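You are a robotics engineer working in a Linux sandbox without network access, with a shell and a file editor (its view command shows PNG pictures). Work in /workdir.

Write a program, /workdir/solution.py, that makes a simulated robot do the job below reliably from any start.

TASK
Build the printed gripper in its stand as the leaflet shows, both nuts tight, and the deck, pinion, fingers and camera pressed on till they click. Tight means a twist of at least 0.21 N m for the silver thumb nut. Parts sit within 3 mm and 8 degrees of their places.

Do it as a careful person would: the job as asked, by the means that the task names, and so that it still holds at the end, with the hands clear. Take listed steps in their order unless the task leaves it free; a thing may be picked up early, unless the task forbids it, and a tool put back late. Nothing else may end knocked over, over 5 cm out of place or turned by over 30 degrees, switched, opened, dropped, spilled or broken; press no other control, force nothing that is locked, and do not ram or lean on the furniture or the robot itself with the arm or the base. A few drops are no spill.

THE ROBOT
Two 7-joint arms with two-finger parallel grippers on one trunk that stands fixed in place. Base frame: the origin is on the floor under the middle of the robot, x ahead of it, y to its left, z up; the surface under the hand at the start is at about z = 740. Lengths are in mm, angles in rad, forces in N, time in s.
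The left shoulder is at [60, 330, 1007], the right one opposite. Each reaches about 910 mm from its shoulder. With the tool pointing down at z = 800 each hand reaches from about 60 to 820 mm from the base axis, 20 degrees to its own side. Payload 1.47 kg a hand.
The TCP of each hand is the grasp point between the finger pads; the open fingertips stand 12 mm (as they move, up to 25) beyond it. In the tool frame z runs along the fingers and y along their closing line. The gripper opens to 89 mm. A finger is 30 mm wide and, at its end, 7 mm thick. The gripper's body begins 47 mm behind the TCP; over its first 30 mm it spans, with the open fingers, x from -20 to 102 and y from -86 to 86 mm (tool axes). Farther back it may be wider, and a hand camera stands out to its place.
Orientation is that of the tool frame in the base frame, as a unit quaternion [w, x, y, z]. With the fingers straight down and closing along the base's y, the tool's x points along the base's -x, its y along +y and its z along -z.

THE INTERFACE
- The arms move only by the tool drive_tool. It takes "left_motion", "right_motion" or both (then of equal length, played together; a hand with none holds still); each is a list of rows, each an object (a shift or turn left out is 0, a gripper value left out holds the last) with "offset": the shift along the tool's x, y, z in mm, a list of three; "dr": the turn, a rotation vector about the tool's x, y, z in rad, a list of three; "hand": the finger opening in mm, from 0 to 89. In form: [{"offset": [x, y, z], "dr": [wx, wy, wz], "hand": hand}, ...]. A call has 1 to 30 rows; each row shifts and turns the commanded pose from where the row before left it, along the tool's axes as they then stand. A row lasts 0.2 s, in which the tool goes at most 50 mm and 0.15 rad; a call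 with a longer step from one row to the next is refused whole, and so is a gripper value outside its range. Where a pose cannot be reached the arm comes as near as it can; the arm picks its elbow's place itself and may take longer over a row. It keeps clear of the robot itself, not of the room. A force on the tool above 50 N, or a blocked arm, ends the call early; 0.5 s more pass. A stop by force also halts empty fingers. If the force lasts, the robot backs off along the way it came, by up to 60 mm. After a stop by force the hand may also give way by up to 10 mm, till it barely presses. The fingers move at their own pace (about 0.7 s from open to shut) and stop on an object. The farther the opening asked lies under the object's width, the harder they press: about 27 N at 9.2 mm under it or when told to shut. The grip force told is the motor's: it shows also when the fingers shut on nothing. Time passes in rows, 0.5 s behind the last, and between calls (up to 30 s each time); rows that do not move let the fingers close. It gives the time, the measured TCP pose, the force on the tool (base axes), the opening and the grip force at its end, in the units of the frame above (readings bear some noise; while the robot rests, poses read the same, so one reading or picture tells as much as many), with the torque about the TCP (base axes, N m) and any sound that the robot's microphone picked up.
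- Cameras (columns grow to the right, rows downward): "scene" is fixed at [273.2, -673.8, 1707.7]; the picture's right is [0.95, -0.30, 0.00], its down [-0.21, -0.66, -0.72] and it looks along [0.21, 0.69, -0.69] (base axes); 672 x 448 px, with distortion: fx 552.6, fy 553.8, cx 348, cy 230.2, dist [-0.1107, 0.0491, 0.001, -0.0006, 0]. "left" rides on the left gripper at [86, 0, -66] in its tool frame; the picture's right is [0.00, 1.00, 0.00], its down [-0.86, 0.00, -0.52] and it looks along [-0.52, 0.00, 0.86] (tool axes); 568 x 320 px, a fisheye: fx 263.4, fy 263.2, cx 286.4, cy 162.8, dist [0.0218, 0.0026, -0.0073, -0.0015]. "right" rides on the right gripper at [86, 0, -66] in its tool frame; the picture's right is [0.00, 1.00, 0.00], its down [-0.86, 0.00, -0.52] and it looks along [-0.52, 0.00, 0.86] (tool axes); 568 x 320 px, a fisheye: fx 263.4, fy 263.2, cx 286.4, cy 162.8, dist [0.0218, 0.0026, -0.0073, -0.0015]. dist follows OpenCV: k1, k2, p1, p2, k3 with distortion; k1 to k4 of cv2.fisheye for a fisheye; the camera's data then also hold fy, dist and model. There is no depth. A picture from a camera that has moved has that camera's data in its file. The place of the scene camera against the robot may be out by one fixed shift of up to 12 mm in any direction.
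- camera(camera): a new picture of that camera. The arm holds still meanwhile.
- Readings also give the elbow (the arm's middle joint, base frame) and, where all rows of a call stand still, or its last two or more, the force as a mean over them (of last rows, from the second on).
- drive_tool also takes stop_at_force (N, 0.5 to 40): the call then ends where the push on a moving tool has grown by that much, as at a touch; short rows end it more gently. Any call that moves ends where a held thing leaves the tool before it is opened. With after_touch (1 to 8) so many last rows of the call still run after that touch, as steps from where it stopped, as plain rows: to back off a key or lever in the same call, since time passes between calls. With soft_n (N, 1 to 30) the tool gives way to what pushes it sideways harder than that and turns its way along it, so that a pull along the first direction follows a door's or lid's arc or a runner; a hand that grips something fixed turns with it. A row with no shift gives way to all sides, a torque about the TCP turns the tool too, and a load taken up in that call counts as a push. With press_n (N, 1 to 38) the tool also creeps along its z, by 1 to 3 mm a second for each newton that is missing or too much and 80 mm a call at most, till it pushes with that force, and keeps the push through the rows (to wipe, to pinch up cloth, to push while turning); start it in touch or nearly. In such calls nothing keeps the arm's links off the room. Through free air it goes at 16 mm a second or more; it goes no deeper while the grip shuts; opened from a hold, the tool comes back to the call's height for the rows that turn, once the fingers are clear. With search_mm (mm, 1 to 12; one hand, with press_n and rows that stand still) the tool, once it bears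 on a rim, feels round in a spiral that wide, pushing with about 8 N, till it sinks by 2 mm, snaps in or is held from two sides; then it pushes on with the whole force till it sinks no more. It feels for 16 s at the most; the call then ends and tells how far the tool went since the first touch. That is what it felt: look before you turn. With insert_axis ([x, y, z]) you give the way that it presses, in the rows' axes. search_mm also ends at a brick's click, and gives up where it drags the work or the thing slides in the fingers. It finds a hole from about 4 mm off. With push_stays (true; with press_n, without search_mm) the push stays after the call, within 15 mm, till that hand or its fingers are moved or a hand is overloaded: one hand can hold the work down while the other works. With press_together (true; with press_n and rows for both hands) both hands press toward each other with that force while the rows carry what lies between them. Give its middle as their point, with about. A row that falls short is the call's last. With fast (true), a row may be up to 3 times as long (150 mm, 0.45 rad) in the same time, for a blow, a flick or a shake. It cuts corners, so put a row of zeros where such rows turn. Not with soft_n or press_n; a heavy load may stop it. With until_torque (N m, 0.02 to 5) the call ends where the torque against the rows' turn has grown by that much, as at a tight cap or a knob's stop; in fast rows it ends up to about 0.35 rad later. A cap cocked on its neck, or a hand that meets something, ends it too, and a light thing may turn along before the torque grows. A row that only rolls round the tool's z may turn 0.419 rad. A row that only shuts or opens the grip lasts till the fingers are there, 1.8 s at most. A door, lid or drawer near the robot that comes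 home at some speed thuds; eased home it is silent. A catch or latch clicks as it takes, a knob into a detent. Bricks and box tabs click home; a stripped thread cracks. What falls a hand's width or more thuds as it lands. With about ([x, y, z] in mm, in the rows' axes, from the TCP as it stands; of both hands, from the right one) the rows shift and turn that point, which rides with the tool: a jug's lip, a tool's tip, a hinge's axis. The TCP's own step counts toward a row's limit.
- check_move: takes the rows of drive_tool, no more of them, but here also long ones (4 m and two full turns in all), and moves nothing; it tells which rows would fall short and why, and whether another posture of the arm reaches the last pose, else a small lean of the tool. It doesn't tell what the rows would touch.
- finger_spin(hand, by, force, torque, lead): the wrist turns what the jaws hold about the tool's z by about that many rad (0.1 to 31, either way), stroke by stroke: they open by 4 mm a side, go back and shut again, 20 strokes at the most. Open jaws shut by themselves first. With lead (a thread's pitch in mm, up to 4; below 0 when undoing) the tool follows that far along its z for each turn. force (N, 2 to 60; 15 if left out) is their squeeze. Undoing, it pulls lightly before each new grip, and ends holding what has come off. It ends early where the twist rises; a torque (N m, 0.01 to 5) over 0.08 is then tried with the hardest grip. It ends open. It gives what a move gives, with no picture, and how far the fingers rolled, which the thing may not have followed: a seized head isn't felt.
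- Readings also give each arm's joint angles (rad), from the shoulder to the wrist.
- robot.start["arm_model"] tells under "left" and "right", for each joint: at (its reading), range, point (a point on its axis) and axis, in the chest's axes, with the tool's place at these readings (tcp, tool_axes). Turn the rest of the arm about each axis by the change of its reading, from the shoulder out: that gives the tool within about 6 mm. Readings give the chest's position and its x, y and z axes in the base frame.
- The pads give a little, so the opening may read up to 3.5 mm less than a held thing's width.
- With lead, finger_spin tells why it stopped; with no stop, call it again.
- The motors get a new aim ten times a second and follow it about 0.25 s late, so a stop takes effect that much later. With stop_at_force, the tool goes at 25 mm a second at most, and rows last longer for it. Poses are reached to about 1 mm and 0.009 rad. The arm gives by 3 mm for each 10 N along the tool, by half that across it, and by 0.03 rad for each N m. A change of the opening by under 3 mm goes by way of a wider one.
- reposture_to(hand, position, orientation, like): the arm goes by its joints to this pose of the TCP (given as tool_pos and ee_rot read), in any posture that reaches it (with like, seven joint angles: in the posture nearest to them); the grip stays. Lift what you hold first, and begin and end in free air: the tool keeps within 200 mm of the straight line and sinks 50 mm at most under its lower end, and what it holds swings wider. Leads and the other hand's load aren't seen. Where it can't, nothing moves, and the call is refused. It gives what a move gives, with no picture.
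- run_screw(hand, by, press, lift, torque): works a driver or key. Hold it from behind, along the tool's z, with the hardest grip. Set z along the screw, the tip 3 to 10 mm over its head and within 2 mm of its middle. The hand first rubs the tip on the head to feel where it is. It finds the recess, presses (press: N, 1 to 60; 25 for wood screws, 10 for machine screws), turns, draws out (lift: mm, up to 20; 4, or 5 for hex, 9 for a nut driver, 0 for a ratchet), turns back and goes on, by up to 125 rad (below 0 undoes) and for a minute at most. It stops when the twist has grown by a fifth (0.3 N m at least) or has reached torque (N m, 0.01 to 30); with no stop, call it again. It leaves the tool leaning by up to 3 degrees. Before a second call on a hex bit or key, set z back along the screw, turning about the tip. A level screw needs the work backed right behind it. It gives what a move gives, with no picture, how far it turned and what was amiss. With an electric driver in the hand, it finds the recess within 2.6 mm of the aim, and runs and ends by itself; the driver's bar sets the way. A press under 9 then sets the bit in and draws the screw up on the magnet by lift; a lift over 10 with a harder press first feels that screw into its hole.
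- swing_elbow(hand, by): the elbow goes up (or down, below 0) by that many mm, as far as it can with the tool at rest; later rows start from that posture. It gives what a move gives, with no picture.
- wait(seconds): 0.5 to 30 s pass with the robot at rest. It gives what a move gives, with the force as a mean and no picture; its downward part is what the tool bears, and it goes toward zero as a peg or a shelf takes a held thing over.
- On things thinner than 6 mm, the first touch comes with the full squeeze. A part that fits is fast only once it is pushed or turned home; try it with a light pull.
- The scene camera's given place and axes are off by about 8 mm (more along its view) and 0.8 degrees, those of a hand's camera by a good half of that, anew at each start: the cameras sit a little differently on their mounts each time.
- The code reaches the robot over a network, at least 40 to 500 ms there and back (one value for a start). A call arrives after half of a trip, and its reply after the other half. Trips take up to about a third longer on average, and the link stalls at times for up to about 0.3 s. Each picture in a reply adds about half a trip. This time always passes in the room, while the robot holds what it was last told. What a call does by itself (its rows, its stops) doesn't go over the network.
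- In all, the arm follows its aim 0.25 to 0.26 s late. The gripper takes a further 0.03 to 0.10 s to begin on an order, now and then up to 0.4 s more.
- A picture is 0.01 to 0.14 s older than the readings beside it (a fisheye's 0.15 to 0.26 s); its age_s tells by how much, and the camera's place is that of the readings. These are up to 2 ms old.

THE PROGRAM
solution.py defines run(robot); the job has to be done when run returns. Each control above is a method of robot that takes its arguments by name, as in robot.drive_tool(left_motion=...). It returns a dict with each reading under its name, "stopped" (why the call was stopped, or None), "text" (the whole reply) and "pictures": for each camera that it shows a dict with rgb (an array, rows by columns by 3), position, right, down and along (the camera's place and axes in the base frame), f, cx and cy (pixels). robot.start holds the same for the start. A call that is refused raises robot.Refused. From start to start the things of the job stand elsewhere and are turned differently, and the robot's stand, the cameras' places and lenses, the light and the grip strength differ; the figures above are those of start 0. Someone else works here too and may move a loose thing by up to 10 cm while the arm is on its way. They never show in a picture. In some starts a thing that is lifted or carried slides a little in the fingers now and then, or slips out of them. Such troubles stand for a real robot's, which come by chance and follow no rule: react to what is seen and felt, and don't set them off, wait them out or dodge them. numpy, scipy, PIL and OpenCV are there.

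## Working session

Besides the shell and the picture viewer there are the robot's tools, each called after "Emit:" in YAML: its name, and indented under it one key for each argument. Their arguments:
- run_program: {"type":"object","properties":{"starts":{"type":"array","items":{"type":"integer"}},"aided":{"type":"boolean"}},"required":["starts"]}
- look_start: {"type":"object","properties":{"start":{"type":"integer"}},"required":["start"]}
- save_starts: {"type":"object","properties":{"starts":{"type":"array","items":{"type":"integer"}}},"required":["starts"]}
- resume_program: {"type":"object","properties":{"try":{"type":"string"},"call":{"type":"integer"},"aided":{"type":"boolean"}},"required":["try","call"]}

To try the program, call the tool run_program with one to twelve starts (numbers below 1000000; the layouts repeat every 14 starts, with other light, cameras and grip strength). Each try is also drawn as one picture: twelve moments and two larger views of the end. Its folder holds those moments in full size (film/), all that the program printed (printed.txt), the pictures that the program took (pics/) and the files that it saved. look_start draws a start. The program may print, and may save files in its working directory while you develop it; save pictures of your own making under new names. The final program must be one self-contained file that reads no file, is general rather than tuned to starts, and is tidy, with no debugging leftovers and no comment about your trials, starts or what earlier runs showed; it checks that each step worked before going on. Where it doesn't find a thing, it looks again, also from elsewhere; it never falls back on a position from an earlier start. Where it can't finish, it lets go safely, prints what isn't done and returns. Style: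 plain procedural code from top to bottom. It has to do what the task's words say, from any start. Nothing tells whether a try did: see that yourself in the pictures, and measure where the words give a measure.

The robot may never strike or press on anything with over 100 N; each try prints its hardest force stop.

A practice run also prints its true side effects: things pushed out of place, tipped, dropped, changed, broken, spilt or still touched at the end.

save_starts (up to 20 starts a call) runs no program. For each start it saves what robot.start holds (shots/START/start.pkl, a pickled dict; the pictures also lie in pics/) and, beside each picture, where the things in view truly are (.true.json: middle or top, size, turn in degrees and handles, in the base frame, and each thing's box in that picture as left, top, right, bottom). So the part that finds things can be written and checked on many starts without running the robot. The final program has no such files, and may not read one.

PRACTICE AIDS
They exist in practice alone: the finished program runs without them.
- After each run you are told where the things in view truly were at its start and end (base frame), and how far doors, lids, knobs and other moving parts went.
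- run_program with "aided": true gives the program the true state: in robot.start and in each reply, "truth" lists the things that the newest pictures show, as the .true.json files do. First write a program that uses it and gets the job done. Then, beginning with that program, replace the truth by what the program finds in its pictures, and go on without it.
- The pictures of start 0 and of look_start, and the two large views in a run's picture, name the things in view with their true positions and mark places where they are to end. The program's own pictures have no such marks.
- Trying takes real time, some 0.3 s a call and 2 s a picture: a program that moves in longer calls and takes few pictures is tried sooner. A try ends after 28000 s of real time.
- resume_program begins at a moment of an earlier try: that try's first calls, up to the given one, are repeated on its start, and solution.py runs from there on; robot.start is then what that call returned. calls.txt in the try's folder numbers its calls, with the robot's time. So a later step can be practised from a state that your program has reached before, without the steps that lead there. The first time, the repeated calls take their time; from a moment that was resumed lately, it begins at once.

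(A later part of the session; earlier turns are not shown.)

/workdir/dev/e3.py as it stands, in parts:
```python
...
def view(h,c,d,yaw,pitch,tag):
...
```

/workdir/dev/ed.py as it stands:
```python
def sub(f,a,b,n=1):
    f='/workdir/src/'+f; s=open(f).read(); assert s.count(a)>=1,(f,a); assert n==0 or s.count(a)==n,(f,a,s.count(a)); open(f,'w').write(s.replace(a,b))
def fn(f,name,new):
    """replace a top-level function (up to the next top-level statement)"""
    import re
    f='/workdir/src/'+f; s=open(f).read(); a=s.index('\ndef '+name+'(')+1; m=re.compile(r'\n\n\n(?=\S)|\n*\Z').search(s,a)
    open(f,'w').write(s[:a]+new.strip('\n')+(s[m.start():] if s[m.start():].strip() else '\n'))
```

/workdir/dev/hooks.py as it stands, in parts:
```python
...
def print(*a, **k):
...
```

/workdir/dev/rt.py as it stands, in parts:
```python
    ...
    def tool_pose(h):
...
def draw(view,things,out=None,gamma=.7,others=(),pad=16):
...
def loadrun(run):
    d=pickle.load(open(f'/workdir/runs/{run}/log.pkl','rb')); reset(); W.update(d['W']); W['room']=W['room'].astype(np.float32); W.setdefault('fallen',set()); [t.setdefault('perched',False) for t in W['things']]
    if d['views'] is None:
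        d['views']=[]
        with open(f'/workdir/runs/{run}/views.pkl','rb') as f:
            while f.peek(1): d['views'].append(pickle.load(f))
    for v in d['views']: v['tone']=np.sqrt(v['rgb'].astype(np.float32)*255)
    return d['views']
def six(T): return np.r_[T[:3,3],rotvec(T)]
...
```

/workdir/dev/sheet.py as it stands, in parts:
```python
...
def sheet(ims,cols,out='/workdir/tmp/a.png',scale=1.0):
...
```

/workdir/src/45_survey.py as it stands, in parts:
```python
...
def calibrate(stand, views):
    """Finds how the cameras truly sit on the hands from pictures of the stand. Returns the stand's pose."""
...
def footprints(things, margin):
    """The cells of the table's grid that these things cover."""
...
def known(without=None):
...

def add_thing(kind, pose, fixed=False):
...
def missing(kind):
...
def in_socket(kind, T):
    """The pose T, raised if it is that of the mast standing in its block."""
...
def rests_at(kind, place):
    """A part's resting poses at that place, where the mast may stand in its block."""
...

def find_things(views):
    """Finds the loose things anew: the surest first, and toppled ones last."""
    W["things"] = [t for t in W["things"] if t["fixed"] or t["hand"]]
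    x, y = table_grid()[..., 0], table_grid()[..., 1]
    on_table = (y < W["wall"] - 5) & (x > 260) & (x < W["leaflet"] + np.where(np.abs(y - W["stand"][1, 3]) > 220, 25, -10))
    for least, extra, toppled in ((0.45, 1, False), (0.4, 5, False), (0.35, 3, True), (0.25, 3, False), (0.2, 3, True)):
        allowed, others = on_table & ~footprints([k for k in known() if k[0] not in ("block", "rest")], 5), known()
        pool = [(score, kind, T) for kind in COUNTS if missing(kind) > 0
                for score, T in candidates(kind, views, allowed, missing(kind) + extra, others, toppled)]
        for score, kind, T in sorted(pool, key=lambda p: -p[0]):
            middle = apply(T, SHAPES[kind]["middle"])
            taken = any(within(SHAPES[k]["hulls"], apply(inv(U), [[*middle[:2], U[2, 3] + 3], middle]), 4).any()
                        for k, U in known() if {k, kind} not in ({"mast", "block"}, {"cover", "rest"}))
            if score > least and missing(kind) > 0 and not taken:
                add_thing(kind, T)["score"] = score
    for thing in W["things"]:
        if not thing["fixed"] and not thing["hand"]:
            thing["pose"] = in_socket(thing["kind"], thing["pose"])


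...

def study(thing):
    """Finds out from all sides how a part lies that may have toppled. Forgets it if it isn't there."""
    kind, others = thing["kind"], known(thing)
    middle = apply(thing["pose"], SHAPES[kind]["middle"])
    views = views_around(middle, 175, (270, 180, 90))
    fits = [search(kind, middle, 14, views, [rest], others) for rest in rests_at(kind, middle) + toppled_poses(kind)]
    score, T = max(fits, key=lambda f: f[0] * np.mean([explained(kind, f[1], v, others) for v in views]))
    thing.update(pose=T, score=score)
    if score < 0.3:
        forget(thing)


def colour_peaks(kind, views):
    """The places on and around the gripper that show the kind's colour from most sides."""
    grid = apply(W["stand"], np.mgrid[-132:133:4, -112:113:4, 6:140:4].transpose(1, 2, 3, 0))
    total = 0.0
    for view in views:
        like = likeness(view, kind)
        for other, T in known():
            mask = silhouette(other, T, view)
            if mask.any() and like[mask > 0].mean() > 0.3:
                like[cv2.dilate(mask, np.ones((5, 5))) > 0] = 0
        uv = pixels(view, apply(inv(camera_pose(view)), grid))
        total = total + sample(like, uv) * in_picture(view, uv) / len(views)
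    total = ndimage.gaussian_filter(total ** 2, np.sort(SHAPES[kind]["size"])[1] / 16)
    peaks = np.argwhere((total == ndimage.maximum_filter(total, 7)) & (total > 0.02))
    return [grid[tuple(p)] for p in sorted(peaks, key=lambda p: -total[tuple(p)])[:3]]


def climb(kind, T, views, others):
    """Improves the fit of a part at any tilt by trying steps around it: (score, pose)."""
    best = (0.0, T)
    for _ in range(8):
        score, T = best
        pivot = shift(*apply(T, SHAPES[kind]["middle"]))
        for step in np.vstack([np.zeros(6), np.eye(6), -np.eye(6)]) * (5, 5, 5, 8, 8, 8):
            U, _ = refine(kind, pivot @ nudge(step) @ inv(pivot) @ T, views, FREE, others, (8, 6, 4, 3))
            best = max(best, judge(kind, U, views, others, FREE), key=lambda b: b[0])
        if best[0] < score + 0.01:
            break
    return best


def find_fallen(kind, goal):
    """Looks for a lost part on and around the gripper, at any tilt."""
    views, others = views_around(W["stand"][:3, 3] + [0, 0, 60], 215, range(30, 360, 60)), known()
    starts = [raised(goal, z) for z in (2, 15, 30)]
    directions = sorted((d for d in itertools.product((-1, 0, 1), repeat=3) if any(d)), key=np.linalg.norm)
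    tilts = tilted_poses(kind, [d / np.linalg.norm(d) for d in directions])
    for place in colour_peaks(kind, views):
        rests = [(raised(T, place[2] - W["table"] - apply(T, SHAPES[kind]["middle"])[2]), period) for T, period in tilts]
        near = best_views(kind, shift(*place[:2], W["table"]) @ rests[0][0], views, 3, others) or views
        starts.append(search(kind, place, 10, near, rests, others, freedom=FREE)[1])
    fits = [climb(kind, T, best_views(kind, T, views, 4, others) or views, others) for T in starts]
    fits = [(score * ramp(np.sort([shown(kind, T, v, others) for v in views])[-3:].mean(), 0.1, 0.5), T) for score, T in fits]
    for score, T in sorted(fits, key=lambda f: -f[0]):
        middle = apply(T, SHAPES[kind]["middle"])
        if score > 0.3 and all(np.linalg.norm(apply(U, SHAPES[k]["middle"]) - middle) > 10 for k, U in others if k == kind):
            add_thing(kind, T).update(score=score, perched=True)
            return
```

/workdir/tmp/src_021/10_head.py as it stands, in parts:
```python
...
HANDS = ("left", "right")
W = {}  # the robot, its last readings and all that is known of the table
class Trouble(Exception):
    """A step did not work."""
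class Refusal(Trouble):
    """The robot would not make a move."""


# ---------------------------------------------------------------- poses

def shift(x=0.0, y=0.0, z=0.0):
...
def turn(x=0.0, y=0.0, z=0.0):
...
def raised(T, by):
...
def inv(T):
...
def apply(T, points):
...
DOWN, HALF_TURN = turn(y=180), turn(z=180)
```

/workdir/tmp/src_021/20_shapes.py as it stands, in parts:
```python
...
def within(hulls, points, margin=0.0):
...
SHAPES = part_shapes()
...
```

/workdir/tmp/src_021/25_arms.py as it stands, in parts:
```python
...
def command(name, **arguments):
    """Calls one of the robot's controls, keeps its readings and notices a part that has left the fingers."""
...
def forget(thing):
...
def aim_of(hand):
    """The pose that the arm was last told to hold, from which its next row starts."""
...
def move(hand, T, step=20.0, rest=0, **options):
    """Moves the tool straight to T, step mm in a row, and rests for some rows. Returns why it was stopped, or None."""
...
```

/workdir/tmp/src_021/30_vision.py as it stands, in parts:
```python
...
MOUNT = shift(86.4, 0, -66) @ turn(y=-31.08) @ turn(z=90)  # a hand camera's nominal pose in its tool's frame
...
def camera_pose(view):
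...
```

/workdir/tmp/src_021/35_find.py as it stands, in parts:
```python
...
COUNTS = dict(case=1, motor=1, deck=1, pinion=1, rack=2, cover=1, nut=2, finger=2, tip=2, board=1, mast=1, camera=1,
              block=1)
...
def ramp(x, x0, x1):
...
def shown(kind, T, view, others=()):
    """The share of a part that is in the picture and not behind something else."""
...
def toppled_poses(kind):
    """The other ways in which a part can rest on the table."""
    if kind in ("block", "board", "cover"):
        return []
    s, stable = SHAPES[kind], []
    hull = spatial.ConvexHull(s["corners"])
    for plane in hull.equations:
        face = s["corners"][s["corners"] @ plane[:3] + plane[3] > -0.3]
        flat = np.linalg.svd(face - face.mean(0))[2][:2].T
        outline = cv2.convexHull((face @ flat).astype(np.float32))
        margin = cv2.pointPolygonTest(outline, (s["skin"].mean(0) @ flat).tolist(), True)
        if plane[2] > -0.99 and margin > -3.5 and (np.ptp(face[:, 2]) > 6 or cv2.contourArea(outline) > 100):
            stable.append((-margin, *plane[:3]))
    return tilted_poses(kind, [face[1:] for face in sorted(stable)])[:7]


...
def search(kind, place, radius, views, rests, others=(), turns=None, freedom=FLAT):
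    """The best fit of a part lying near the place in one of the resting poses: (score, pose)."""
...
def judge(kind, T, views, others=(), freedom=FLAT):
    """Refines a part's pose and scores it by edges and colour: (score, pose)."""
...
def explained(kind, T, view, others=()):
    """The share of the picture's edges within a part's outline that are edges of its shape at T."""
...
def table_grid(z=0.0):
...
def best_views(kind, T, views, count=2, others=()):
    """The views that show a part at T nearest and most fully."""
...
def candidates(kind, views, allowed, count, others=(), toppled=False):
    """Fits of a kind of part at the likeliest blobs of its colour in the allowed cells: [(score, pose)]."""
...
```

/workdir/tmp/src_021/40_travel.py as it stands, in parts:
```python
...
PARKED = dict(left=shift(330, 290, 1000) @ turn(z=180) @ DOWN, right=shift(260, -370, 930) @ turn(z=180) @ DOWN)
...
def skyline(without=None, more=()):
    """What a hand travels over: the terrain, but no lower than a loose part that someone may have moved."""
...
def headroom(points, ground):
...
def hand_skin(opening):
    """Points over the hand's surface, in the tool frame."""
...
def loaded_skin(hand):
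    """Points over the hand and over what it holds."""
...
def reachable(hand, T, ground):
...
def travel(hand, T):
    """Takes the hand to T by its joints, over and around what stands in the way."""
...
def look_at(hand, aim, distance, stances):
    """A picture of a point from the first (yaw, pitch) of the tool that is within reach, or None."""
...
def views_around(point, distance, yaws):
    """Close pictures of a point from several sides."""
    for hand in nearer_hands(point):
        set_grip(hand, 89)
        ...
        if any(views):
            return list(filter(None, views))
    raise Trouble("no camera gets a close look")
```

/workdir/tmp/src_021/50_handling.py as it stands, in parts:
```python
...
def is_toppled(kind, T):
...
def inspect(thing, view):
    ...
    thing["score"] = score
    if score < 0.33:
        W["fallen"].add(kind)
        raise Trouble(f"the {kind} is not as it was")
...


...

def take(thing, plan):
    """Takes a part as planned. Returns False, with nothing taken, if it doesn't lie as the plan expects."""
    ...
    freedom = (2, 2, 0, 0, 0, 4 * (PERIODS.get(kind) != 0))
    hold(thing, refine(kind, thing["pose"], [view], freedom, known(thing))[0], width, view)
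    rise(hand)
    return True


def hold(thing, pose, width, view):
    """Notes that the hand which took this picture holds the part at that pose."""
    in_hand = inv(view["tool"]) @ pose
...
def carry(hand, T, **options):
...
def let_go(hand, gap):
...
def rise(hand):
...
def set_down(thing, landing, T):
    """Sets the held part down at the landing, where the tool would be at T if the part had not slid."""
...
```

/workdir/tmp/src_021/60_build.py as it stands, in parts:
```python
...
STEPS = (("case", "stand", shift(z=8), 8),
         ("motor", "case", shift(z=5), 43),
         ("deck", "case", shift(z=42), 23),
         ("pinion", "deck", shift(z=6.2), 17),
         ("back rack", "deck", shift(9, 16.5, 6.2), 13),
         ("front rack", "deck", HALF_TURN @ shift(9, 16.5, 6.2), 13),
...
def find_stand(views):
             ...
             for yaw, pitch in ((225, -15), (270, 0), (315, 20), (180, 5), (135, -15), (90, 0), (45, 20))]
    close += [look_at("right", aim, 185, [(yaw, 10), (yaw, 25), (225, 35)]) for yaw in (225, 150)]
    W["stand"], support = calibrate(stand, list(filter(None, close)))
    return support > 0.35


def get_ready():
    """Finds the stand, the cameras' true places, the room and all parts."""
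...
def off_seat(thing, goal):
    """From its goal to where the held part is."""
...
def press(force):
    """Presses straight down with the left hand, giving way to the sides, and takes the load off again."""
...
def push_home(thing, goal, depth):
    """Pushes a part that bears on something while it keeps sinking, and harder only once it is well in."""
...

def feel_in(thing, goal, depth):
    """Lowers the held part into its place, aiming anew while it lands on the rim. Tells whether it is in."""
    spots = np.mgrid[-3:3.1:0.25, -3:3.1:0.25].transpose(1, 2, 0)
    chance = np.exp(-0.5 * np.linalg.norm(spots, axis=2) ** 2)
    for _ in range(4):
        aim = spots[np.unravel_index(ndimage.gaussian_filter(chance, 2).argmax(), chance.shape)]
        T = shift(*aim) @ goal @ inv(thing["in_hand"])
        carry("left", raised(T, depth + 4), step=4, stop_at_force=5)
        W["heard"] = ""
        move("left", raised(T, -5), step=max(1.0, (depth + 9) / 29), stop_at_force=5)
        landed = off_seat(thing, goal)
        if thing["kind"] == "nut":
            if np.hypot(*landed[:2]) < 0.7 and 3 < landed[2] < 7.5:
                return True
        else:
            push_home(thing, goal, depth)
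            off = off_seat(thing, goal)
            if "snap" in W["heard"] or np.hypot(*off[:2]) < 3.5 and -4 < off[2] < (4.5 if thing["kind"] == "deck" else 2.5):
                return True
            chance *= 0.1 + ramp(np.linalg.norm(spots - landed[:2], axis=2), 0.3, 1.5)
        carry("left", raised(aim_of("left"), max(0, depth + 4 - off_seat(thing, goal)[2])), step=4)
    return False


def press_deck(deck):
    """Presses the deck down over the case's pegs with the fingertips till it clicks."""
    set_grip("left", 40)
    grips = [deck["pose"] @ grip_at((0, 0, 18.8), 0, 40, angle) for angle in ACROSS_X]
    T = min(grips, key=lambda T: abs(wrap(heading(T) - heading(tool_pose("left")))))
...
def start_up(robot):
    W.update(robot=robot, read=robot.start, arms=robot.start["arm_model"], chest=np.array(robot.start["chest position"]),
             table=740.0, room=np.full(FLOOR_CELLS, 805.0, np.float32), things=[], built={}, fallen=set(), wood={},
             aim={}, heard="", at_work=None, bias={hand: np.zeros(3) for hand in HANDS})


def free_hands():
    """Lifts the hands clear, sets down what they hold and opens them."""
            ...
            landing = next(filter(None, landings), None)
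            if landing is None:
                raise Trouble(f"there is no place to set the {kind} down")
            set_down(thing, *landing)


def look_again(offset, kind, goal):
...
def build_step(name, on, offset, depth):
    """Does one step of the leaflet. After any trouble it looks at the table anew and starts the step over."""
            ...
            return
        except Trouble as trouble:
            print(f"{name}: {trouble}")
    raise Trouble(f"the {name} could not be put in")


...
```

```bash
cd /workdir/dev; python3 - <<'E'
from ed import *
# --- pull check
sub('50_handling.py','''def take(thing, plan):''','''def load_on(hand):
    """The downward force on the tool at rest."""
    reply = command("wait", seconds=0.5)
    return -reply.get(hand + "_mean force", reply[hand + "_force"])[2]


def is_caught(hand, load):
    """Lifts the held part a little. If the gripper comes along with it, sets it back and says so."""
    T = aim_of(hand)
    move(hand, raised(T, 6), step=3)
    caught = load_on(hand) > load + 3
    if caught:
        move(hand, T, step=1)
    return caught


def take(thing, plan):''')
sub('50_handling.py','''known(thing))[0], width, view)
    rise(hand)
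''','''known(thing))[0], width, view)
    if thing["perched"] and kind != "motor" and is_caught(hand, 0):
        let_go(hand, plan["gap"])
        thing.update(fixed=True, perched=False)
        raise Trouble(f"the {kind} is stuck on the gripper")
    rise(hand)
''')
sub('50_handling.py','''    if score < 0.33:
        W["fallen"].add(kind)''','''    if score < (0.2 if kind == "nut" and is_toppled(kind, T) else 0.33):  # its flanks mirror the table
        W["fallen"].add(kind)''')
fn('60_build.py','feel_in','''
def feel_in(thing, goal, depth):
    """Lowers the held part into its place, aiming anew while it lands on the rim. Tells whether it is in."""
    spots = np.mgrid[-3:3.1:0.25, -3:3.1:0.25].transpose(1, 2, 0)
    chance, load = np.exp(-0.5 * np.linalg.norm(spots, axis=2) ** 2), load_on("left")
    for attempt in range(4):
        aim = spots[np.unravel_index(ndimage.gaussian_filter(chance, 2).argmax(), chance.shape)]
        T = shift(*aim) @ goal @ inv(thing["in_hand"])
        carry("left", raised(T, depth + 4), step=4, stop_at_force=5)
        W["heard"] = ""
        move("left", raised(T, -5), step=max(1.0, (depth + 9) / 29), stop_at_force=5)
        landed = off_seat(thing, goal)
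        if thing["kind"] == "nut":
            if np.hypot(*landed[:2]) < 0.75 + 0.2 * attempt and 3 < landed[2] < 7.5:
                return True
        else:
            push_home(thing, goal, depth)
            off = off_seat(thing, goal)
            if "snap" in W["heard"] or np.hypot(*off[:2]) < 3.5 and -4 < off[2] < (4.5 if thing["kind"] == "deck" else 2.5):
                return True
            chance *= 0.1 + ramp(np.linalg.norm(spots - landed[:2], axis=2), 0.3, 1.5)
        if is_caught("left", load):
            if thing["kind"] != "nut":
                press(30)
            return True
        carry("left", raised(aim_of("left"), max(0, depth + 4 - off_seat(thing, goal)[2])), step=4)
    return False
''')
# --- survey
fn('45_survey.py','find_things','''
def find_things(views):
    """Finds the loose things anew: where they were last seen, then the surest of the rest, and toppled ones last."""
    last_seen = [(t["kind"], t["pose"]) for t in W["things"] if not (t["fixed"] or t["hand"] or t["perched"])]
    W["things"] = [t for t in W["things"] if t["fixed"] or t["hand"]]
    near = [(kind, T, best_views(kind, T, views, 2, known())) for kind, T in last_seen]
    accept([(kind, *judge(kind, T, vs, known())) for kind, T, vs in near if vs], 0.5)
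    x, y = table_grid()[..., 0], table_grid()[..., 1]
    on_table = (y < W["wall"] - 5) & (x > 260) & (x < W["leaflet"] + np.where(np.abs(y - W["stand"][1, 3]) > 220, 25, -10))
    for least, extra, toppled in ((0.45, 1, False), (0.4, 5, False), (0.35, 3, True), (0.25, 3, False), (0.2, 3, True)):
        allowed = on_table & ~footprints([k for k in known() if k[0] not in ("block", "rest")], 5)
        accept([(kind, *fit) for kind in COUNTS if missing(kind) > 0
                for fit in candidates(kind, views, allowed, missing(kind) + extra, known(), toppled)], least)
    for thing in W["things"]:
        if not thing["fixed"] and not thing["hand"]:
            thing["pose"] = in_socket(thing["kind"], thing["pose"])
''')
sub('45_survey.py','''def find_things(views):''','''def accept(fits, least):
    """Adds the best of these fits, (kind, score, pose), while their kind is missing and their place is free."""
    for kind, score, T in sorted(fits, key=lambda f: -f[1]):
        middle = apply(T, SHAPES[kind]["middle"])
        taken = any(within(SHAPES[k]["hulls"], apply(inv(U), [[*middle[:2], U[2, 3] + 3], middle]), 4).any()
                    for k, U in known() if {k, kind} not in ({"mast", "block"}, {"cover", "rest"}))
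        mistaken = score < 0.45 and any(k == kind and np.linalg.norm(middle - m) < 20 for k, m in W["mistaken"])
        if score > least and missing(kind) > 0 and not taken and not mistaken:
            add_thing(kind, T)["score"] = score


def find_things(views):''')
fn('45_survey.py','study','''
def study(thing):
    """Finds out from all sides how a part lies that may have toppled. Forgets it if it isn't there."""
    kind, others = thing["kind"], known(thing)
    middle = apply(thing["pose"], SHAPES[kind]["middle"])
    views, score = views_around(middle, 175, (270, 180, 90)), 0.0
    if views:
        fits = [search(kind, middle, 14, views, [rest], others) for rest in rests_at(kind, middle) + toppled_poses(kind)]
        score, T = max(fits, key=lambda f: f[0] * np.mean([explained(kind, f[1], v, others) for v in views]))
        thing.update(pose=T, score=score)
    if score < 0.3:
        forget(thing)
        W["mistaken"].append((kind, middle))
''')
sub('40_travel.py','''    raise Trouble("no camera gets a close look")''','''    return []''')
sub('40_travel.py','''"""Close pictures of a point from several sides."""''','''"""Close pictures of a point from those of these sides that a hand reaches."""''')
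sub('45_survey.py','''    for place in colour_peaks(kind, views):''','''    for place in colour_peaks(kind, views) if views else ():''')
sub('45_survey.py','''    views, others = views_around(W["stand"][:3, 3] + [0, 0, 60], 215, range(30, 360, 60)), known()
''','''    views, others = views_around(W["stand"][:3, 3] + [0, 0, 60], 215, range(30, 360, 60)), known()
    if not views:
        raise Trouble("no camera gets a close look at the gripper")
''')
sub('45_survey.py','''colour_peaks(kind, views) if views else ():''','''colour_peaks(kind, views):''')
sub('60_build.py','''fallen=set(), wood={},
             aim={}, heard=""''','''fallen=set(), mistaken=[],
             wood={}, aim={}, heard=""''')
# --- giving up
sub('60_build.py','''            if landing is None:
                raise Trouble(f"there is no place to set the {kind} down")
            set_down(thing, *landing)
''','''            if landing is None:
                lower_and_leave(thing)
            else:
                set_down(thing, *landing)
''')
sub('60_build.py','''def free_hands():''','''def lower_and_leave(thing):
    """Lowers a held part straight down till it rests on something, and leaves it there."""
    hand = thing["hand"]
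    height = apply(tool_pose(hand), loaded_skin(hand))[:, 2].min() - W["table"]
    move(hand, raised(aim_of(hand), -height - 4), step=3, stop_at_force=4)
    let_go(hand, 4)
    W["fallen"].add(thing["kind"])
    rise(hand)


def free_hands():''')
sub('60_build.py','''        except Trouble as trouble:
            print(f"{name}: {trouble}")''','''        except SETBACKS as trouble:
            print(f"{name}: {trouble}")''')
fn('60_build.py','run','''
def clear_hands():
    """Leaves both hands empty and away from the work."""
    for _ in range(4):
        try:
            free_hands()
            for hand in HANDS:
                travel(hand, PARKED[hand])
            return
        except SETBACKS as trouble:
            print(f"clearing the hands: {trouble}")
    for thing in filter(None, map(held_by, HANDS)):
        with contextlib.suppress(*SETBACKS):
            lower_and_leave(thing)


def run(robot):
    start_up(robot)
    try:
        get_ready()
        for step in STEPS:
            build_step(*step)
    except SETBACKS as trouble:
        print(f"Stopped: {trouble}.")
    clear_hands()
    undone = [name for name, *_ in STEPS if not W["built"].get(name, {}).get("done")]
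    print("Not done: " + ", ".join(undone) + "." if undone else "The gripper is built.")
''')
sub('10_head.py','''    """The robot would not make a move."""
''','''    """The robot would not make a move."""


SETBACKS = (Trouble, ValueError, IndexError)  # the last two come from pictures in which nothing can be fitted
''')
E
sed -i "s/W.setdefault('fallen',set());/W.setdefault('fallen',set()); W.setdefault('mistaken',[]);/" rt.py
cat > k6.py <<'E'
"""replay every re-survey of a run: k6.py run"""
import rt
from rt import *
import time,sys,re
for run in sys.argv[1:]:
    V=loadrun(run); pics=[]; n=0
    for l in open(f'/workdir/runs/{run}/dev.txt'):
        m=re.search(r'picture (\d+):(.*)',l)
        if m: pics.append(int(m[1])); tag=m[2]
        if '] found' in l and tag!='ready' and n<3:
            n+=1
            views=[V[i] for i in pics[-9:]]; W['things']=[dict(t) for t in views[0]['things']]; t=time.time(); find_things(views)
            truth={(x['name'].split()[-1],tuple(x['centre'])):x for v in views for x in v['truth']}
            out=[]
            for th in W['things']:
                if th['fixed']: continue
                m=apply(th['pose'],SHAPES[th['kind']]['middle']); d=min([np.linalg.norm((m-c)[:2]) for k,c in truth if k==th['kind']] or [99])
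                if d>4 or th['score']<.42: out.append((th['kind'],m.round().tolist(),round(float(th['score']),2),round(float(d))))
            print(run,tag,f'{time.time()-t:.0f}s',out,'missing',[k for k in COUNTS if missing(k)],flush=True)
E
python3 k6.py 021_start10 021_start12 021_start3 021_start9
```

```text
021_start10 motor 27s [('block', [687.0, -31.0, 746.0], 0.57, 99), ('finger', [436.0, -19.0, 769.0], 0.45, 8), ('board', [620.0, -52.0, 747.0], 0.45, 9), ('mast', [686.0, -55.0, 774.0], 0.42, 8), ('nut', [803.0, -40.0, 752.0], 0.42, 2), ('nut', [867.0, 482.0, 752.0], 0.36, 528), ('motor', [866.0, 448.0, 770.0], 0.27, 334)] missing []
021_start10 motor 37s [('mast', [686.0, -55.0, 774.0], 0.68, 8), ('finger', [770.0, 67.0, 769.0], 0.43, 9), ('board', [621.0, -52.0, 747.0], 0.43, 9), ('nut', [798.0, -34.0, 752.0], 0.42, 9), ('finger', [436.0, -19.0, 769.0], 0.41, 8), ('block', [684.0, -25.0, 746.0], 0.31, 99), ('motor', [644.0, -132.0, 757.0], 0.25, 374)] missing []
021_start10 motor 28s [('block', [687.0, -32.0, 746.0], 0.63, 99), ('finger', [436.0, -19.0, 769.0], 0.44, 8), ('board', [620.0, -52.0, 747.0], 0.43, 9), ('mast', [686.0, -54.0, 774.0], 0.43, 9), ('nut', [803.0, -41.0, 752.0], 0.41, 1), ('nut', [868.0, 484.0, 752.0], 0.36, 530), ('motor', [866.0, 449.0, 770.0], 0.26, 335)] missing []
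021_start12 case 4s [('block', [728.0, -69.0, 746.0], 0.71, 99)] missing []
021_start12 deck 4s [('block', [728.0, -69.0, 746.0], 0.7, 99)] missing []
021_start12 board 2s [] missing []
021_start3 case 3s [('block', [774.0, -82.0, 746.0], 0.68, 99)] missing []
021_start3 deck 4s [('block', [774.0, -82.0, 746.0], 0.68, 99)] missing []
021_start3 pinion 6s [('block', [774.0, -82.0, 746.0], 0.65, 99)] missing ['pinion']
021_start9 deck 2s [('block', [748.0, -89.0, 746.0], 0.71, 99)] missing ['deck']
021_start9 deck 2s [('block', [747.0, -89.0, 746.0], 0.74, 99)] missing []
021_start9 left finger 16s [('block', [748.0, -89.0, 746.0], 0.69, 99)] missing []
```

```bash
cd /workdir/dev; cat > k7.py <<'E'
import rt
from rt import *
import sys,re,gzip
for run in sys.argv[1:]:
    try: V=loadrun(run)
    except Exception as e: continue
    R=[v for v in V if v['tag'].endswith('ready')]
    f=glob.glob(f'/workdir/runs/{run}/state_*_ready.pkl.gz')
    if not f: continue
    S=pickle.load(gzip.open(f[0]))
    truth={(x['name'].split()[-1],tuple(x['centre'])):x for v in R for x in (v.get('truth') or [])}
    out=[]
    for th in S['things']:
        if th['fixed'] or th['kind']=='block' or not truth: continue
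        m=apply(th['pose'],SHAPES[th['kind']]['middle']); d=min([np.linalg.norm((m-c)[:2]) for k,c in truth if k==th['kind']] or [99])
        if d>3 or th['score']<.45: out.append((th['kind'],m[:2].round().tolist(),round(float(th['score']),2),round(float(d))))
    print(run,S['stand'][:2,3].round(),''.join(v['hand'][0] for v in R),'L',six(S['camera_error']['left']).round(1),'R',six(S['camera_error']['right']).round(1),out)
E
python3 k7.py $(cd ../runs; ls -d 020* 021*)
```

```text
020_start1 [604. 140.] rrrlllllllllllllrr L [-1.2 -0.9 -1.  -0.2 -0.   0.3] R [ 2.1  1.7 -1.7 -0.   0.1 -0.9] []
020_start2 [604. 240.] rrrlllllllllllll L [-2.1  0.5 -3.9 -0.2  0.1  0.1] R [0. 0. 0. 0. 0. 0.] []
020_start4 [604. 141.] rrrlllllllllllllrr L [-2.4  0.5 -0.5 -0.3 -0.1 -0. ] R [3.3 2.3 3.4 0.  0.1 0.1] []
020_start5 [605. 139.] rrrlllllllllllllrr L [ 4.1  2.3 -1.5 -0.6  0.1  0.1] R [ 0.   1.3  4.2 -0.1  0.1 -0. ] []
020_start6 [606. 140.] rrrlllllllllllllrr L [ 0.7  2.9 -3.8 -0.1 -0.1  0.2] R [ 0.8 -2.6  2.4 -0.1  0.1 -0.3] []
021_start0 [606. 141.] rrrlllllllllllllrr L [-0.6  2.1 -7.5 -0.4  0.1 -0. ] R [ 2.6 -0.1 -1.  -0.   0.   0.2] []
021_start10 [605. 241.] rrrlllllllllllll L [-1.  -1.1  2.6 -0.2  0.1  0.2] R [0. 0. 0. 0. 0. 0.] [('mast', [686.0, -54.0], 0.59, 9), ('finger', [770.0, 67.0], 0.44, 9), ('board', [620.0, -52.0], 0.43, 9), ('nut', [799.0, -34.0], 0.43, 9), ('finger', [436.0, -19.0], 0.41, 8)]
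021_start11 [656. 140.] rrrlllllllllllr L [-0.9  1.8  1.1 -0.2  0.  -0.1] R [  3.9   1.3 -10.8  -0.1   0.    0.2] []
021_start12 [606. 140.] rrrlllllllllllllrr L [-1.1 -0.8 -1.5 -0.2  0.   0.3] R [ 3.2 -5.4  2.2 -0.1  0.2 -0.1] [('nut', [360.0, 423.0], 0.46, 262)]
021_start13 [655. 191.] rrrlllllllllllll L [ 1.6  1.1  6.7 -0.2  0.3  0.2] R [0. 0. 0. 0. 0. 0.] [('board', [736.0, -76.0], 0.76, 4), ('cover', [823.0, 66.0], 0.54, 4)]
021_start3 [605. 142.] rrrlllllllllllllrr L [-4.7  0.4  9.1 -0.3 -0.   0. ] R [ 2.3  2.1 -2.2 -0.   0.1  0.1] []
021_start7 [605. 141.] rrrlllllllllllllrr L [ 3.6  3.3 -1.  -0.1  0.  -0.1] R [-5.2  2.2  8.4 -0.1 -0.1  0.2] [('mast', [756.0, -165.0], 0.58, 3)]
021_start8 [606. 241.] rrrlllllllllllll L [-1.5  4.6 -1.3 -0.2  0.1  0.1] R [0. 0. 0. 0. 0. 0.] [('rack', [456.0, 451.0], 0.66, 3), ('mast', [714.0, -70.0], 0.47, 8), ('nut', [530.0, -59.0], 0.58, 7), ('tip', [338.0, 110.0], 0.41, 1)]
021_start9 [605. 141.] rrrlllllllllllllrr L [ 5.4  2.5 -5.8 -0.3  0.2  0.3] R [-2.7 -5.7 -4.   0.1 -0.  -0.1] []
```

```bash
cd /workdir/dev; cat > k8.py <<'E'
import rt
from rt import *
import sys,re,gzip
for run in sys.argv[1:]:
    V=loadrun(run); R=[v for v in V if v['tag'].endswith('ready')]
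    old=dict(W['camera_error']); S=W['stand']
    far=[v for v in R[:3] if shown('stand',S,v)>.8]; left=[v for v in R[9:] if v['hand']=='left'][:7]
    W['camera_error']={h:np.eye(4) for h in HANDS}
    st,sup=calibrate(S,left+far); new=W['camera_error']['right']
    P=np.array([[0,-20,130],[40,0,130],[-40,0,130],[0,0,290]])
    print(run,len(far),[round(np.linalg.norm(camera_pose(v)[:3,3]-S[:3,3])) for v in far],round(sup,2),'old',six(old['right']).round(1),'new',six(new).round(1),'diff',(apply(new,P)-apply(old['right'],P)).round(1)[[0,3]].tolist(),flush=True)
E
python3 k8.py 020_start1 020_start4 021_start0 021_start11 021_start12 021_start3 021_start7 021_start9 021_start10 021_start8 021_start13
python3 - <<'E'
from rt import *
V=loadrun('021_start10'); W['things']=[]; W['room'][:]=805; W['read']={'right_grip_width':89}
for S in ((605,240),(655,190),(655,240),(605,140)):
    print(S)
    for d in (185,230,280,340):
        out=[]
        for yaw in (135,180,225,270,315,0,45,90):
            ok=[]
            for pitch in (-45,-30,-15,0,15,30,45,60):
                aim=np.array([*S,750.]); T=turn(z=yaw)@turn(y=pitch)@DOWN; T=shift(*aim-apply(T@MOUNT,[0,0,d]))@T; g=skyline()
                if headroom(apply(T,hand_skin(89)),g)>15 and reachable('right',T,g): ok.append(pitch)
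            if ok: out.append((yaw,ok))
        print('  ',d,out)
E
```

```text
020_start1 2 [419, 397] 0.75 old [ 2.1  1.7 -1.7 -0.   0.1 -0.9] new [ 2.8  0.9 -0.8 -0.   0.1 -0.8] diff [[0.7, -0.8, 0.9], [0.7, -0.8, 0.9]]
020_start4 1 [397] 0.81 old [3.3 2.3 3.4 0.  0.1 0.1] new [ 4.   1.5  1.7 -0.1  0.2  0. ] diff [[0.9, -0.6, -1.6], [1.1, -0.4, -1.7]]
021_start0 3 [420, 398, 444] 0.83 old [ 2.6 -0.1 -1.  -0.   0.   0.2] new [ 3.1  0.6 -0.6  0.1  0.   0.3] diff [[0.5, 0.4, 0.3], [0.5, 0.2, 0.4]]
021_start11 2 [404, 430] 0.81 old [  3.9   1.3 -10.8  -0.1   0.    0.2] new [  4.1   0.3 -10.6  -0.3   0.    0.3] diff [[0.1, -0.6, 0.3], [-0.1, -0.0, 0.2]]
021_start12 3 [415, 394, 444] 0.84 old [ 3.2 -5.4  2.2 -0.1  0.2 -0.1] new [ 3.8 -5.8  3.5 -0.3  0.2 -0. ] diff [[0.8, 0.1, 1.4], [0.9, 0.7, 1.3]]
021_start3 2 [421, 399] 0.79 old [ 2.3  2.1 -2.2 -0.   0.1  0.1] new [ 2.9  1.6 -1.5 -0.   0.1 -0.1] diff [[0.4, -0.5, 0.7], [0.3, -0.6, 0.7]]
021_start7 3 [412, 387, 434] 0.82 old [-5.2  2.2  8.4 -0.1 -0.1  0.2] new [-5.6  3.3  6.5 -0.1 -0.2  0. ] diff [[-0.6, 1.3, -1.9], [-0.9, 1.5, -1.9]]
021_start9 3 [416, 397, 445] 0.81 old [-2.7 -5.7 -4.   0.1 -0.  -0.1] new [-2.7 -5.8 -4.   0.1 -0.1 -0.1] diff [[-0.1, -0.2, -0.0], [-0.3, -0.3, -0.0]]
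021_start10 2 [475, 516] 0.8 old [0. 0. 0. 0. 0. 0.] new [ 6.5 -2.9 -0.6  0.2  0.  -0. ] diff [[6.6, -3.3, -0.6], [6.7, -3.7, -0.6]]
021_start8 2 [463, 501] 0.76 old [0. 0. 0. 0. 0. 0.] new [-1.4  3.1  9.  -0.   0.1 -0. ] diff [[-1.2, 3.1, 9.0], [-1.0, 3.2, 9.0]]
021_start13 2 [428, 453] 0.79 old [0. 0. 0. 0. 0. 0.] new [-3.9  0.2 -0.7  0.1 -0.1 -0.1] diff [[-4.2, -0.1, -0.8], [-4.5, -0.4, -0.7]]
(605, 240)
   185 [(225, [15]), (45, [-15])]
   230 [(180, [30, 45, 60]), (225, [30, 60]), (270, [30, 45, 60]), (0, [-30, -15]), (45, [-30, -15]), (90, [-30, -15])]
   280 [(180, [30, 45, 60]), (225, [30, 45, 60]), (270, [30, 45, 60]), (0, [-30, -15]), (45, [-30, -15]), (90, [-30, -15])]
   340 [(180, [30, 45, 60]), (225, [30, 45, 60]), (270, [30, 45, 60]), (0, [-30, -15]), (45, [-30, -15]), (90, [-30, -15])]
(655, 190)
   185 [(225, [15]), (45, [-15])]
   230 [(180, [30, 45, 60]), (225, [30, 45, 60]), (270, [30, 45, 60]), (0, [-30, -15]), (45, [-30, -15]), (90, [-30, -15])]
   280 [(180, [30, 45, 60]), (225, [30, 45, 60]), (270, [30, 45, 60]), (0, [-30, -15]), (45, [-30, -15]), (90, [-30, -15])]
   340 [(180, [30, 45, 60]), (225, [30, 45, 60]), (270, [45, 60]), (0, [-30, -15]), (45, [-30, -15]), (90, [-30, -15])]
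(655, 240)
   185 []
   230 [(180, [45, 60]), (225, [30, 45, 60]), (270, [45, 60]), (0, [-30]), (45, [-30, -15]), (90, [-30])]
   280 [(180, [45, 60]), (225, [30, 45, 60]), (270, [45, 60]), (0, [-30]), (45, [-30, -15]), (90, [-30])]
   340 [(180, [45, 60]), (225, [30, 45, 60]), (270, [45, 60]), (0, [-30, -15]), (45, [-30, -15]), (90, [-30, -15])]
(605, 140)
   185 [(180, [15]), (225, [15]), (270, [15]), (0, [-15, 0]), (45, [-15, 0]), (90, [-15, 0])]
   230 [(180, [15, 30, 45, 60]), (225, [15, 30, 45, 60]), (270, [15, 30, 45, 60]), (0, [-30, -15, 0]), (45, [-30, -15, 0]), (90, [-30, -15, 0])]
   280 [(180, [15, 30, 45, 60]), (225, [15, 30, 45, 60]), (270, [15, 30, 45, 60]), (0, [-30, -15, 0]), (45, [-30, -15, 0]), (90, [-30, -15, 0])]
   340 [(180, [30, 45, 60]), (225, [15, 30, 45, 60]), (270, [30, 45, 60]), (0, [-30, -15, 0]), (45, [-30, -15, 0]), (90, [-30, -15, 0])]
```

```bash
cd /workdir/dev; python3 - <<'E'
from ed import *
sub('60_build.py','''    close += [look_at("right", aim, 185, [(yaw, 10), (yaw, 25), (225, 35)]) for yaw in (225, 150)]
''','''    close += [look_at("right", aim, 240, [(yaw, 15), (yaw, 30), (yaw, 45)]) for yaw in (270, 225, 180)]
    close += [view for view in views if view["hand"] == "right" and shown("stand", stand, view) > 0.8]
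''')
E
python3 - <<'E'
from rt import *
import gzip
V=loadrun('021_start12'); S=pickle.load(gzip.open(glob.glob('/workdir/runs/021_start12/state_*_ready.pkl.gz')[0])); views=V[:9]
print([(t['name'],t['centre']) for t in {tuple(t['centre']):t for v in views for t in v['truth']}.values() if 'nut' in t['name']])
W['things']=[t for t in S['things'] if t['kind']=='stand']
x,y=table_grid()[...,0],table_grid()[...,1]
on_table = (y < W["wall"] - 5) & (x > 260) & (x < W["leaflet"] + np.where(np.abs(y - W["stand"][1, 3]) > 220, 25, -10))
al=on_table&~footprints(known(),5)
C=candidates('nut',views,al,8,known()); print([(round(s,2),T[:2,3].round().tolist()) for s,T in C])
ims=[draw(best_views('nut',T,views)[0],[('nut',T)],170,pad=40) for s,T in C]
sheet(ims,8,'/workdir/tmp/o.png')
E
grep -n "PRINT" ../runs/021_start12/dev.txt | cut -c1-150; grep "found" ../runs/021_start12/dev.txt | cut -c1-700
```

```text
[('silver thumb nut', [538.0, 230.0, 751.0]), ('silver thumb nut', [651.0, 239.0, 751.0])]
[(np.float64(0.46), [360.0, 423.0]), (np.float64(0.15), [741.0, 28.0]), (np.float64(0.18), [701.0, 169.0]), (np.float64(0.16), [727.0, 170.0]), (np.float64(0.66), [652.0, 239.0]), (np.float64(0.34), [849.0, 366.0]), (np.float64(0.72), [539.0, 230.0]), (np.float64(0.29), [503.0, 323.0])]
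68:[84] PRINT case: the case slipped out of the fingers
165:[181] PRINT deck: the deck slipped out of the fingers
542:[514] PRINT board: the right hand has no clear way
710:[677] PRINT undone []
[56] found 15s [('deck', [758.0, 378.0], 0, 0.83), ('rack', [564.0, 399.0], 0, 0.78), ('board', [522.0, -125.0], 90, 0.77), ('tip', [474.0, 82.0], 0, 0.75), ('block', [728.0, -69.0], 0, 0.75), ('cover', [721.0, 97.0], 0, 0.73), ('pinion', [779.0, 243.0], 0, 0.71), ('finger', [733.0, -204.0], 0, 0.69), ('finger', [476.0, -202.0], 0, 0.69), ('camera', [535.0, 32.0], 0, 0.68), ('case', [502.0, 311.0], 0, 0.67), ('mast', [721.0, -100.0], 0, 0.62), ('tip', [409.0, 56.0], 0, 0.6), ('rack', [460.0, 191.0], 0, 0.58), ('nut', [360.0, 423.0], 0, 0.46), ('nut', [539.0, 230.0], 0, 0.72), ('motor', [376.0, 403.0], 0, 0.62)] missing []
[119] found 13s [('deck', [758.0, 378.0], 0, 0.84), ('rack', [564.0, 400.0], 0, 0.81), ('board', [522.0, -125.0], 90, 0.78), ('cover', [721.0, 98.0], 0, 0.75), ('pinion', [471.0, -20.0], 0, 0.73), ('case', [503.0, 310.0], 0, 0.71), ('block', [728.0, -69.0], 0, 0.71), ('tip', [474.0, 82.0], 0, 0.7), ('finger', [476.0, -202.0], 0, 0.7), ('tip', [409.0, 56.0], 0, 0.69), ('camera', [535.0, 32.0], 0, 0.66), ('rack', [461.0, 192.0], 0, 0.61), ('mast', [721.0, -99.0], 0, 0.59), ('finger', [733.0, -204.0], 0, 0.55), ('nut', [652.0, 240.0], 0, 0.71), ('nut', [539.0, 230.0], 0, 0.69), ('motor', [377.0, 403.0], 0, 0.6)] missing []
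[216] found 12s [('board', [522.0, -125.0], 90, 0.79), ('deck', [621.0, 381.0], 0, 0.78), ('cover', [721.0, 98.0], 0, 0.77), ('tip', [408.0, 56.0], 0, 0.72), ('finger', [476.0, -202.0], 0, 0.71), ('rack', [553.0, 392.0], 0, 0.7), ('tip', [474.0, 82.0], 0, 0.7), ('block', [728.0, -69.0], 0, 0.68), ('camera', [535.0, 32.0], 0, 0.68), ('pinion', [471.0, -20.0], 0, 0.67), ('rack', [460.0, 191.0], 0, 0.62), ('mast', [720.0, -99.0], 0, 0.6), ('finger', [733.0, -204.0], 0, 0.55), ('nut', [652.0, 240.0], 0, 0.74), ('nut', [539.0, 230.0], 0, 0.69)] missing []
[554] found 8s [('board', [435.0, 9.0], 90, 0.69), ('camera', [535.0, 32.0], 0, 0.66), ('mast', [720.0, -99.0], 0, 0.61), ('block', [728.0, -69.0], 0, 0.74)] missing []
```

View /workdir/tmp/o.png

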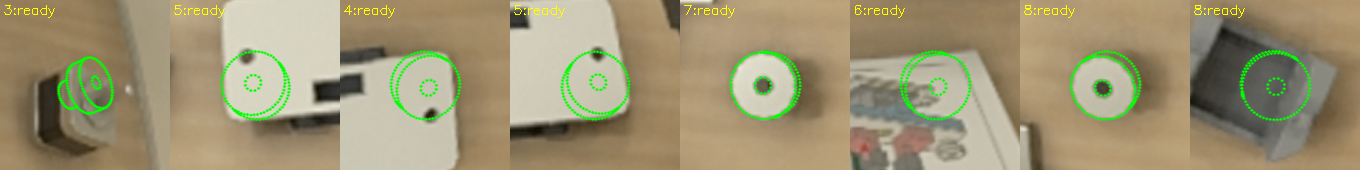

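```bash
cd /workdir/dev; python3 - <<'E'
from ed import *
sub('45_survey.py','((0.45, 1, False), (0.4, 5, False)','((0.55, 1, False), (0.4, 5, False)')
sub('45_survey.py','mistaken = score < 0.45 and','mistaken = score < 0.6 and')
s=open('/workdir/src/45_survey.py').read()
a=s.index('def climb('); b=s.index('def find_fallen('); c=s[a:b]; s=s[:a]+s[b:]; s=s.replace('def study(',c+'def study('); open('/workdir/src/45_survey.py','w').write(s)
sub('45_survey.py','''        thing.update(pose=T, score=score)
    if score < 0.3:''','''        leaning = climb(kind, T, views, others) if score < 0.5 else (0.0, T)
        if leaning[0] > max(score + 0.15, 0.45):
            (score, T), thing["perched"] = leaning, True
        thing.update(pose=T, score=score)
    if score < 0.3:''')
E
sed -n '/===== board/,/===== mast/p' ../runs/021_start12/dev.txt | cut -c1-200 | grep -v "  picture" | head -42
```

```text
[502] ===== board
[503]   drive r n=1  [259.9, -370.5, 930.0] F [-0.1, 0.8, 0.9] M [0.0, 0.03, -0.02] w 47.9 0.0  
[504]   repos l n=0  [328.0, 289.7, 999.0] F [-0.2, 0.0, 0.8] M [0.01, -0.01, 0.0] w 28.9 0.0  
[505]   repos r n=0  [523.8, -123.9, 833.3] F [0.9, -0.3, 0.3] M [0.01, -0.01, 0.02] w 47.9 0.0  
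[507] inspect board 0.81 [ 520. -126.] lean 90 moved 2.3
[508]   drive r n=1  [522.2, -125.6, 833.5] F [0.0, 0.3, -0.4] M [0.0, -0.03, -0.04] w 47.9 0.0  
[509]   drive r n=17 {'stop_at_force': 8} [521.4, -125.8, 764.9] F [0.5, 0.9, 0.1] M [0.0, 0.02, -0.01] w 47.9 0.0  
[510]   drive r n=1  [521.6, -124.7, 765.0] F [-0.8, 0.8, 1.1] M [-0.04, -0.02, 0.0] w 35.8 24.8  
[513]   drive r n=7  [521.2, -124.6, 833.6] F [0.6, -0.1, -0.1] M [0.02, -0.02, -0.03] w 35.8 24.5  
[514]   drive l n=1  [328.6, 289.7, 999.2] F [-0.7, 0.5, 0.1] M [0.02, -0.02, -0.01] w 50.4 0.0  
[514] PRINT board: the right hand has no clear way
[514]   TRUTH [('board', [537.0, -116.0, 815.0], 90)]
[515]   repos l n=0  [328.6, 289.7, 999.2] F [0.6, 0.4, -0.2] M [-0.01, 0.0, -0.03] w 50.4 0.0  
[516]   drive l n=1  [328.6, 289.7, 999.2] F [-0.1, 0.0, 0.4] M [0.01, -0.03, 0.03] w 58.3 0.0  
[517]   repos r n=0  [521.2, -124.4, 833.5] F [0.6, 0.0, -0.4] M [0.02, -0.01, 0.01] w 35.8 24.6  
[518]   repos r n=0  [434.3, 10.1, 834.0] F [-0.5, 0.6, -0.2] M [0.02, 0.0, 0.01] w 35.8 24.7  
[521]   drive r n=17 {'stop_at_force': 5} [434.0, 9.5, 769.2] F [-0.6, 0.1, 0.0] M [0.0, -0.01, 0.02] w 35.8 24.4  
[522]   drive r n=12 {'stop_at_force': 3} [435.1, 10.2, 765.1] F [-0.6, -0.4, 0.4] M [0.03, 0.01, -0.02] w 35.8 24.2 row 11 (right hand): TOUCH 
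[523]   drive r n=1  [434.6, 9.6, 765.1] F [-0.3, -0.6, 0.6] M [-0.01, -0.02, 0.0] w 43.5 0.2  
[524]   drive r n=7  [434.8, 8.9, 834.5] F [-0.3, -0.2, -0.3] M [-0.01, 0.0, 0.0] w 43.5 0.2  
[525]   drive l n=1  [328.6, 289.7, 999.2] F [0.7, -1.2, 0.1] M [0.0, -0.02, 0.0] w 89.0 0.1  
[526]   drive r n=1  [435.3, 8.9, 834.6] F [-0.5, -0.5, -0.2] M [0.0, 0.01, 0.01] w 89.0 0.1  
[527]   repos r n=0  [380.3, -160.7, 932.6] F [-0.2, -0.7, -1.2] M [-0.02, 0.0, -0.01] w 89.0 0.0  
[530]   repos r n=0  [548.9, -160.1, 934.0] F [0.2, -1.1, 0.2] M [0.04, 0.01, 0.0] w 89.0 0.0  
[533]   repos r n=0  [719.4, -160.1, 933.3] F [-0.2, -0.2, 0.5] M [0.02, -0.01, -0.01] w 89.0 0.1  
[536]   repos r n=0  [260.0, -369.9, 930.4] F [-0.6, 0.6, 0.1] M [0.01, 0.05, -0.01] w 89.0 0.1  
[537]   repos l n=0  [378.9, 59.3, 931.9] F [-0.4, 0.0, -0.1] M [0.03, -0.03, 0.02] w 89.0 0.1  
[540]   repos l n=0  [549.4, 60.1, 931.6] F [-0.6, 0.6, -0.6] M [-0.03, -0.05, -0.01] w 89.0 0.1  
[543]   repos l n=0  [719.7, 60.1, 932.0] F [-0.1, -1.4, -0.2] M [0.01, -0.02, 0.03] w 89.0 0.1  
[546]   repos l n=0  [719.4, 269.7, 932.4] F [0.5, 0.7, -0.5] M [-0.03, 0.01, -0.01] w 89.0 0.1  
[549]   repos l n=0  [549.3, 269.5, 932.5] F [-0.1, 0.3, -0.6] M [-0.02, -0.01, 0.04] w 89.0 0.1  
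[552]   repos l n=0  [378.9, 269.9, 933.1] F [-1.0, 0.3, 1.2] M [-0.05, -0.01, 0.07] w 89.0 0.1  
[554] found 8s [('board', [435.0, 9.0], 90, 0.69), ('camera', [535.0, 32.0], 0, 0.66), ('mast', [720.0, -99.0], 0, 0.61), ('block', [728.0, -69.0], 0, 0.74)] missing []
[555]   drive r n=1  [259.7, -370.2, 930.4] F [-0.4, -0.1, -0.2] M [0.01, -0.02, -0.01] w 47.7 0.1  
[556]   repos l n=0  [328.6, 289.2, 1000.0] F [-0.8, 0.1, 0.3] M [0.03, -0.03, 0.0] w 89.0 0.0  
[557]   repos r n=0  [436.8, 10.6, 833.7] F [-0.1, -1.1, 0.2] M [0.01, 0.03, 0.03] w 47.7 0.0  
[559] inspect board 0.78 [433.   9.] lean 90 moved 1.2
[560]   drive r n=1  [435.2, 10.7, 832.8] F [-0.3, 0.0, -0.9] M [-0.02, 0.01, 0.01] w 47.7 0.0  
[561]   drive r n=17 {'stop_at_force': 8} [434.8, 10.4, 766.5] F [0.8, -0.7, 0.2] M [0.02, -0.02, 0.02] w 47.7 0.2  
[562]   drive r n=1  [434.8, 10.4, 766.6] F [-0.1, -0.3, 0.3] M [0.02, 0.0, 0.03] w 35.9 24.5  
[565]   drive r n=7  [435.9, 9.9, 835.2] F [-0.3, -0.7, -0.3] M [-0.03, -0.01, 0.01] w 35.9 24.4  
[566]   drive l n=1  [328.7, 289.1, 999.7] F [-0.8, 0.6, 0.1] M [0.0, 0.02, 0.01] w 50.1 0.0  
```

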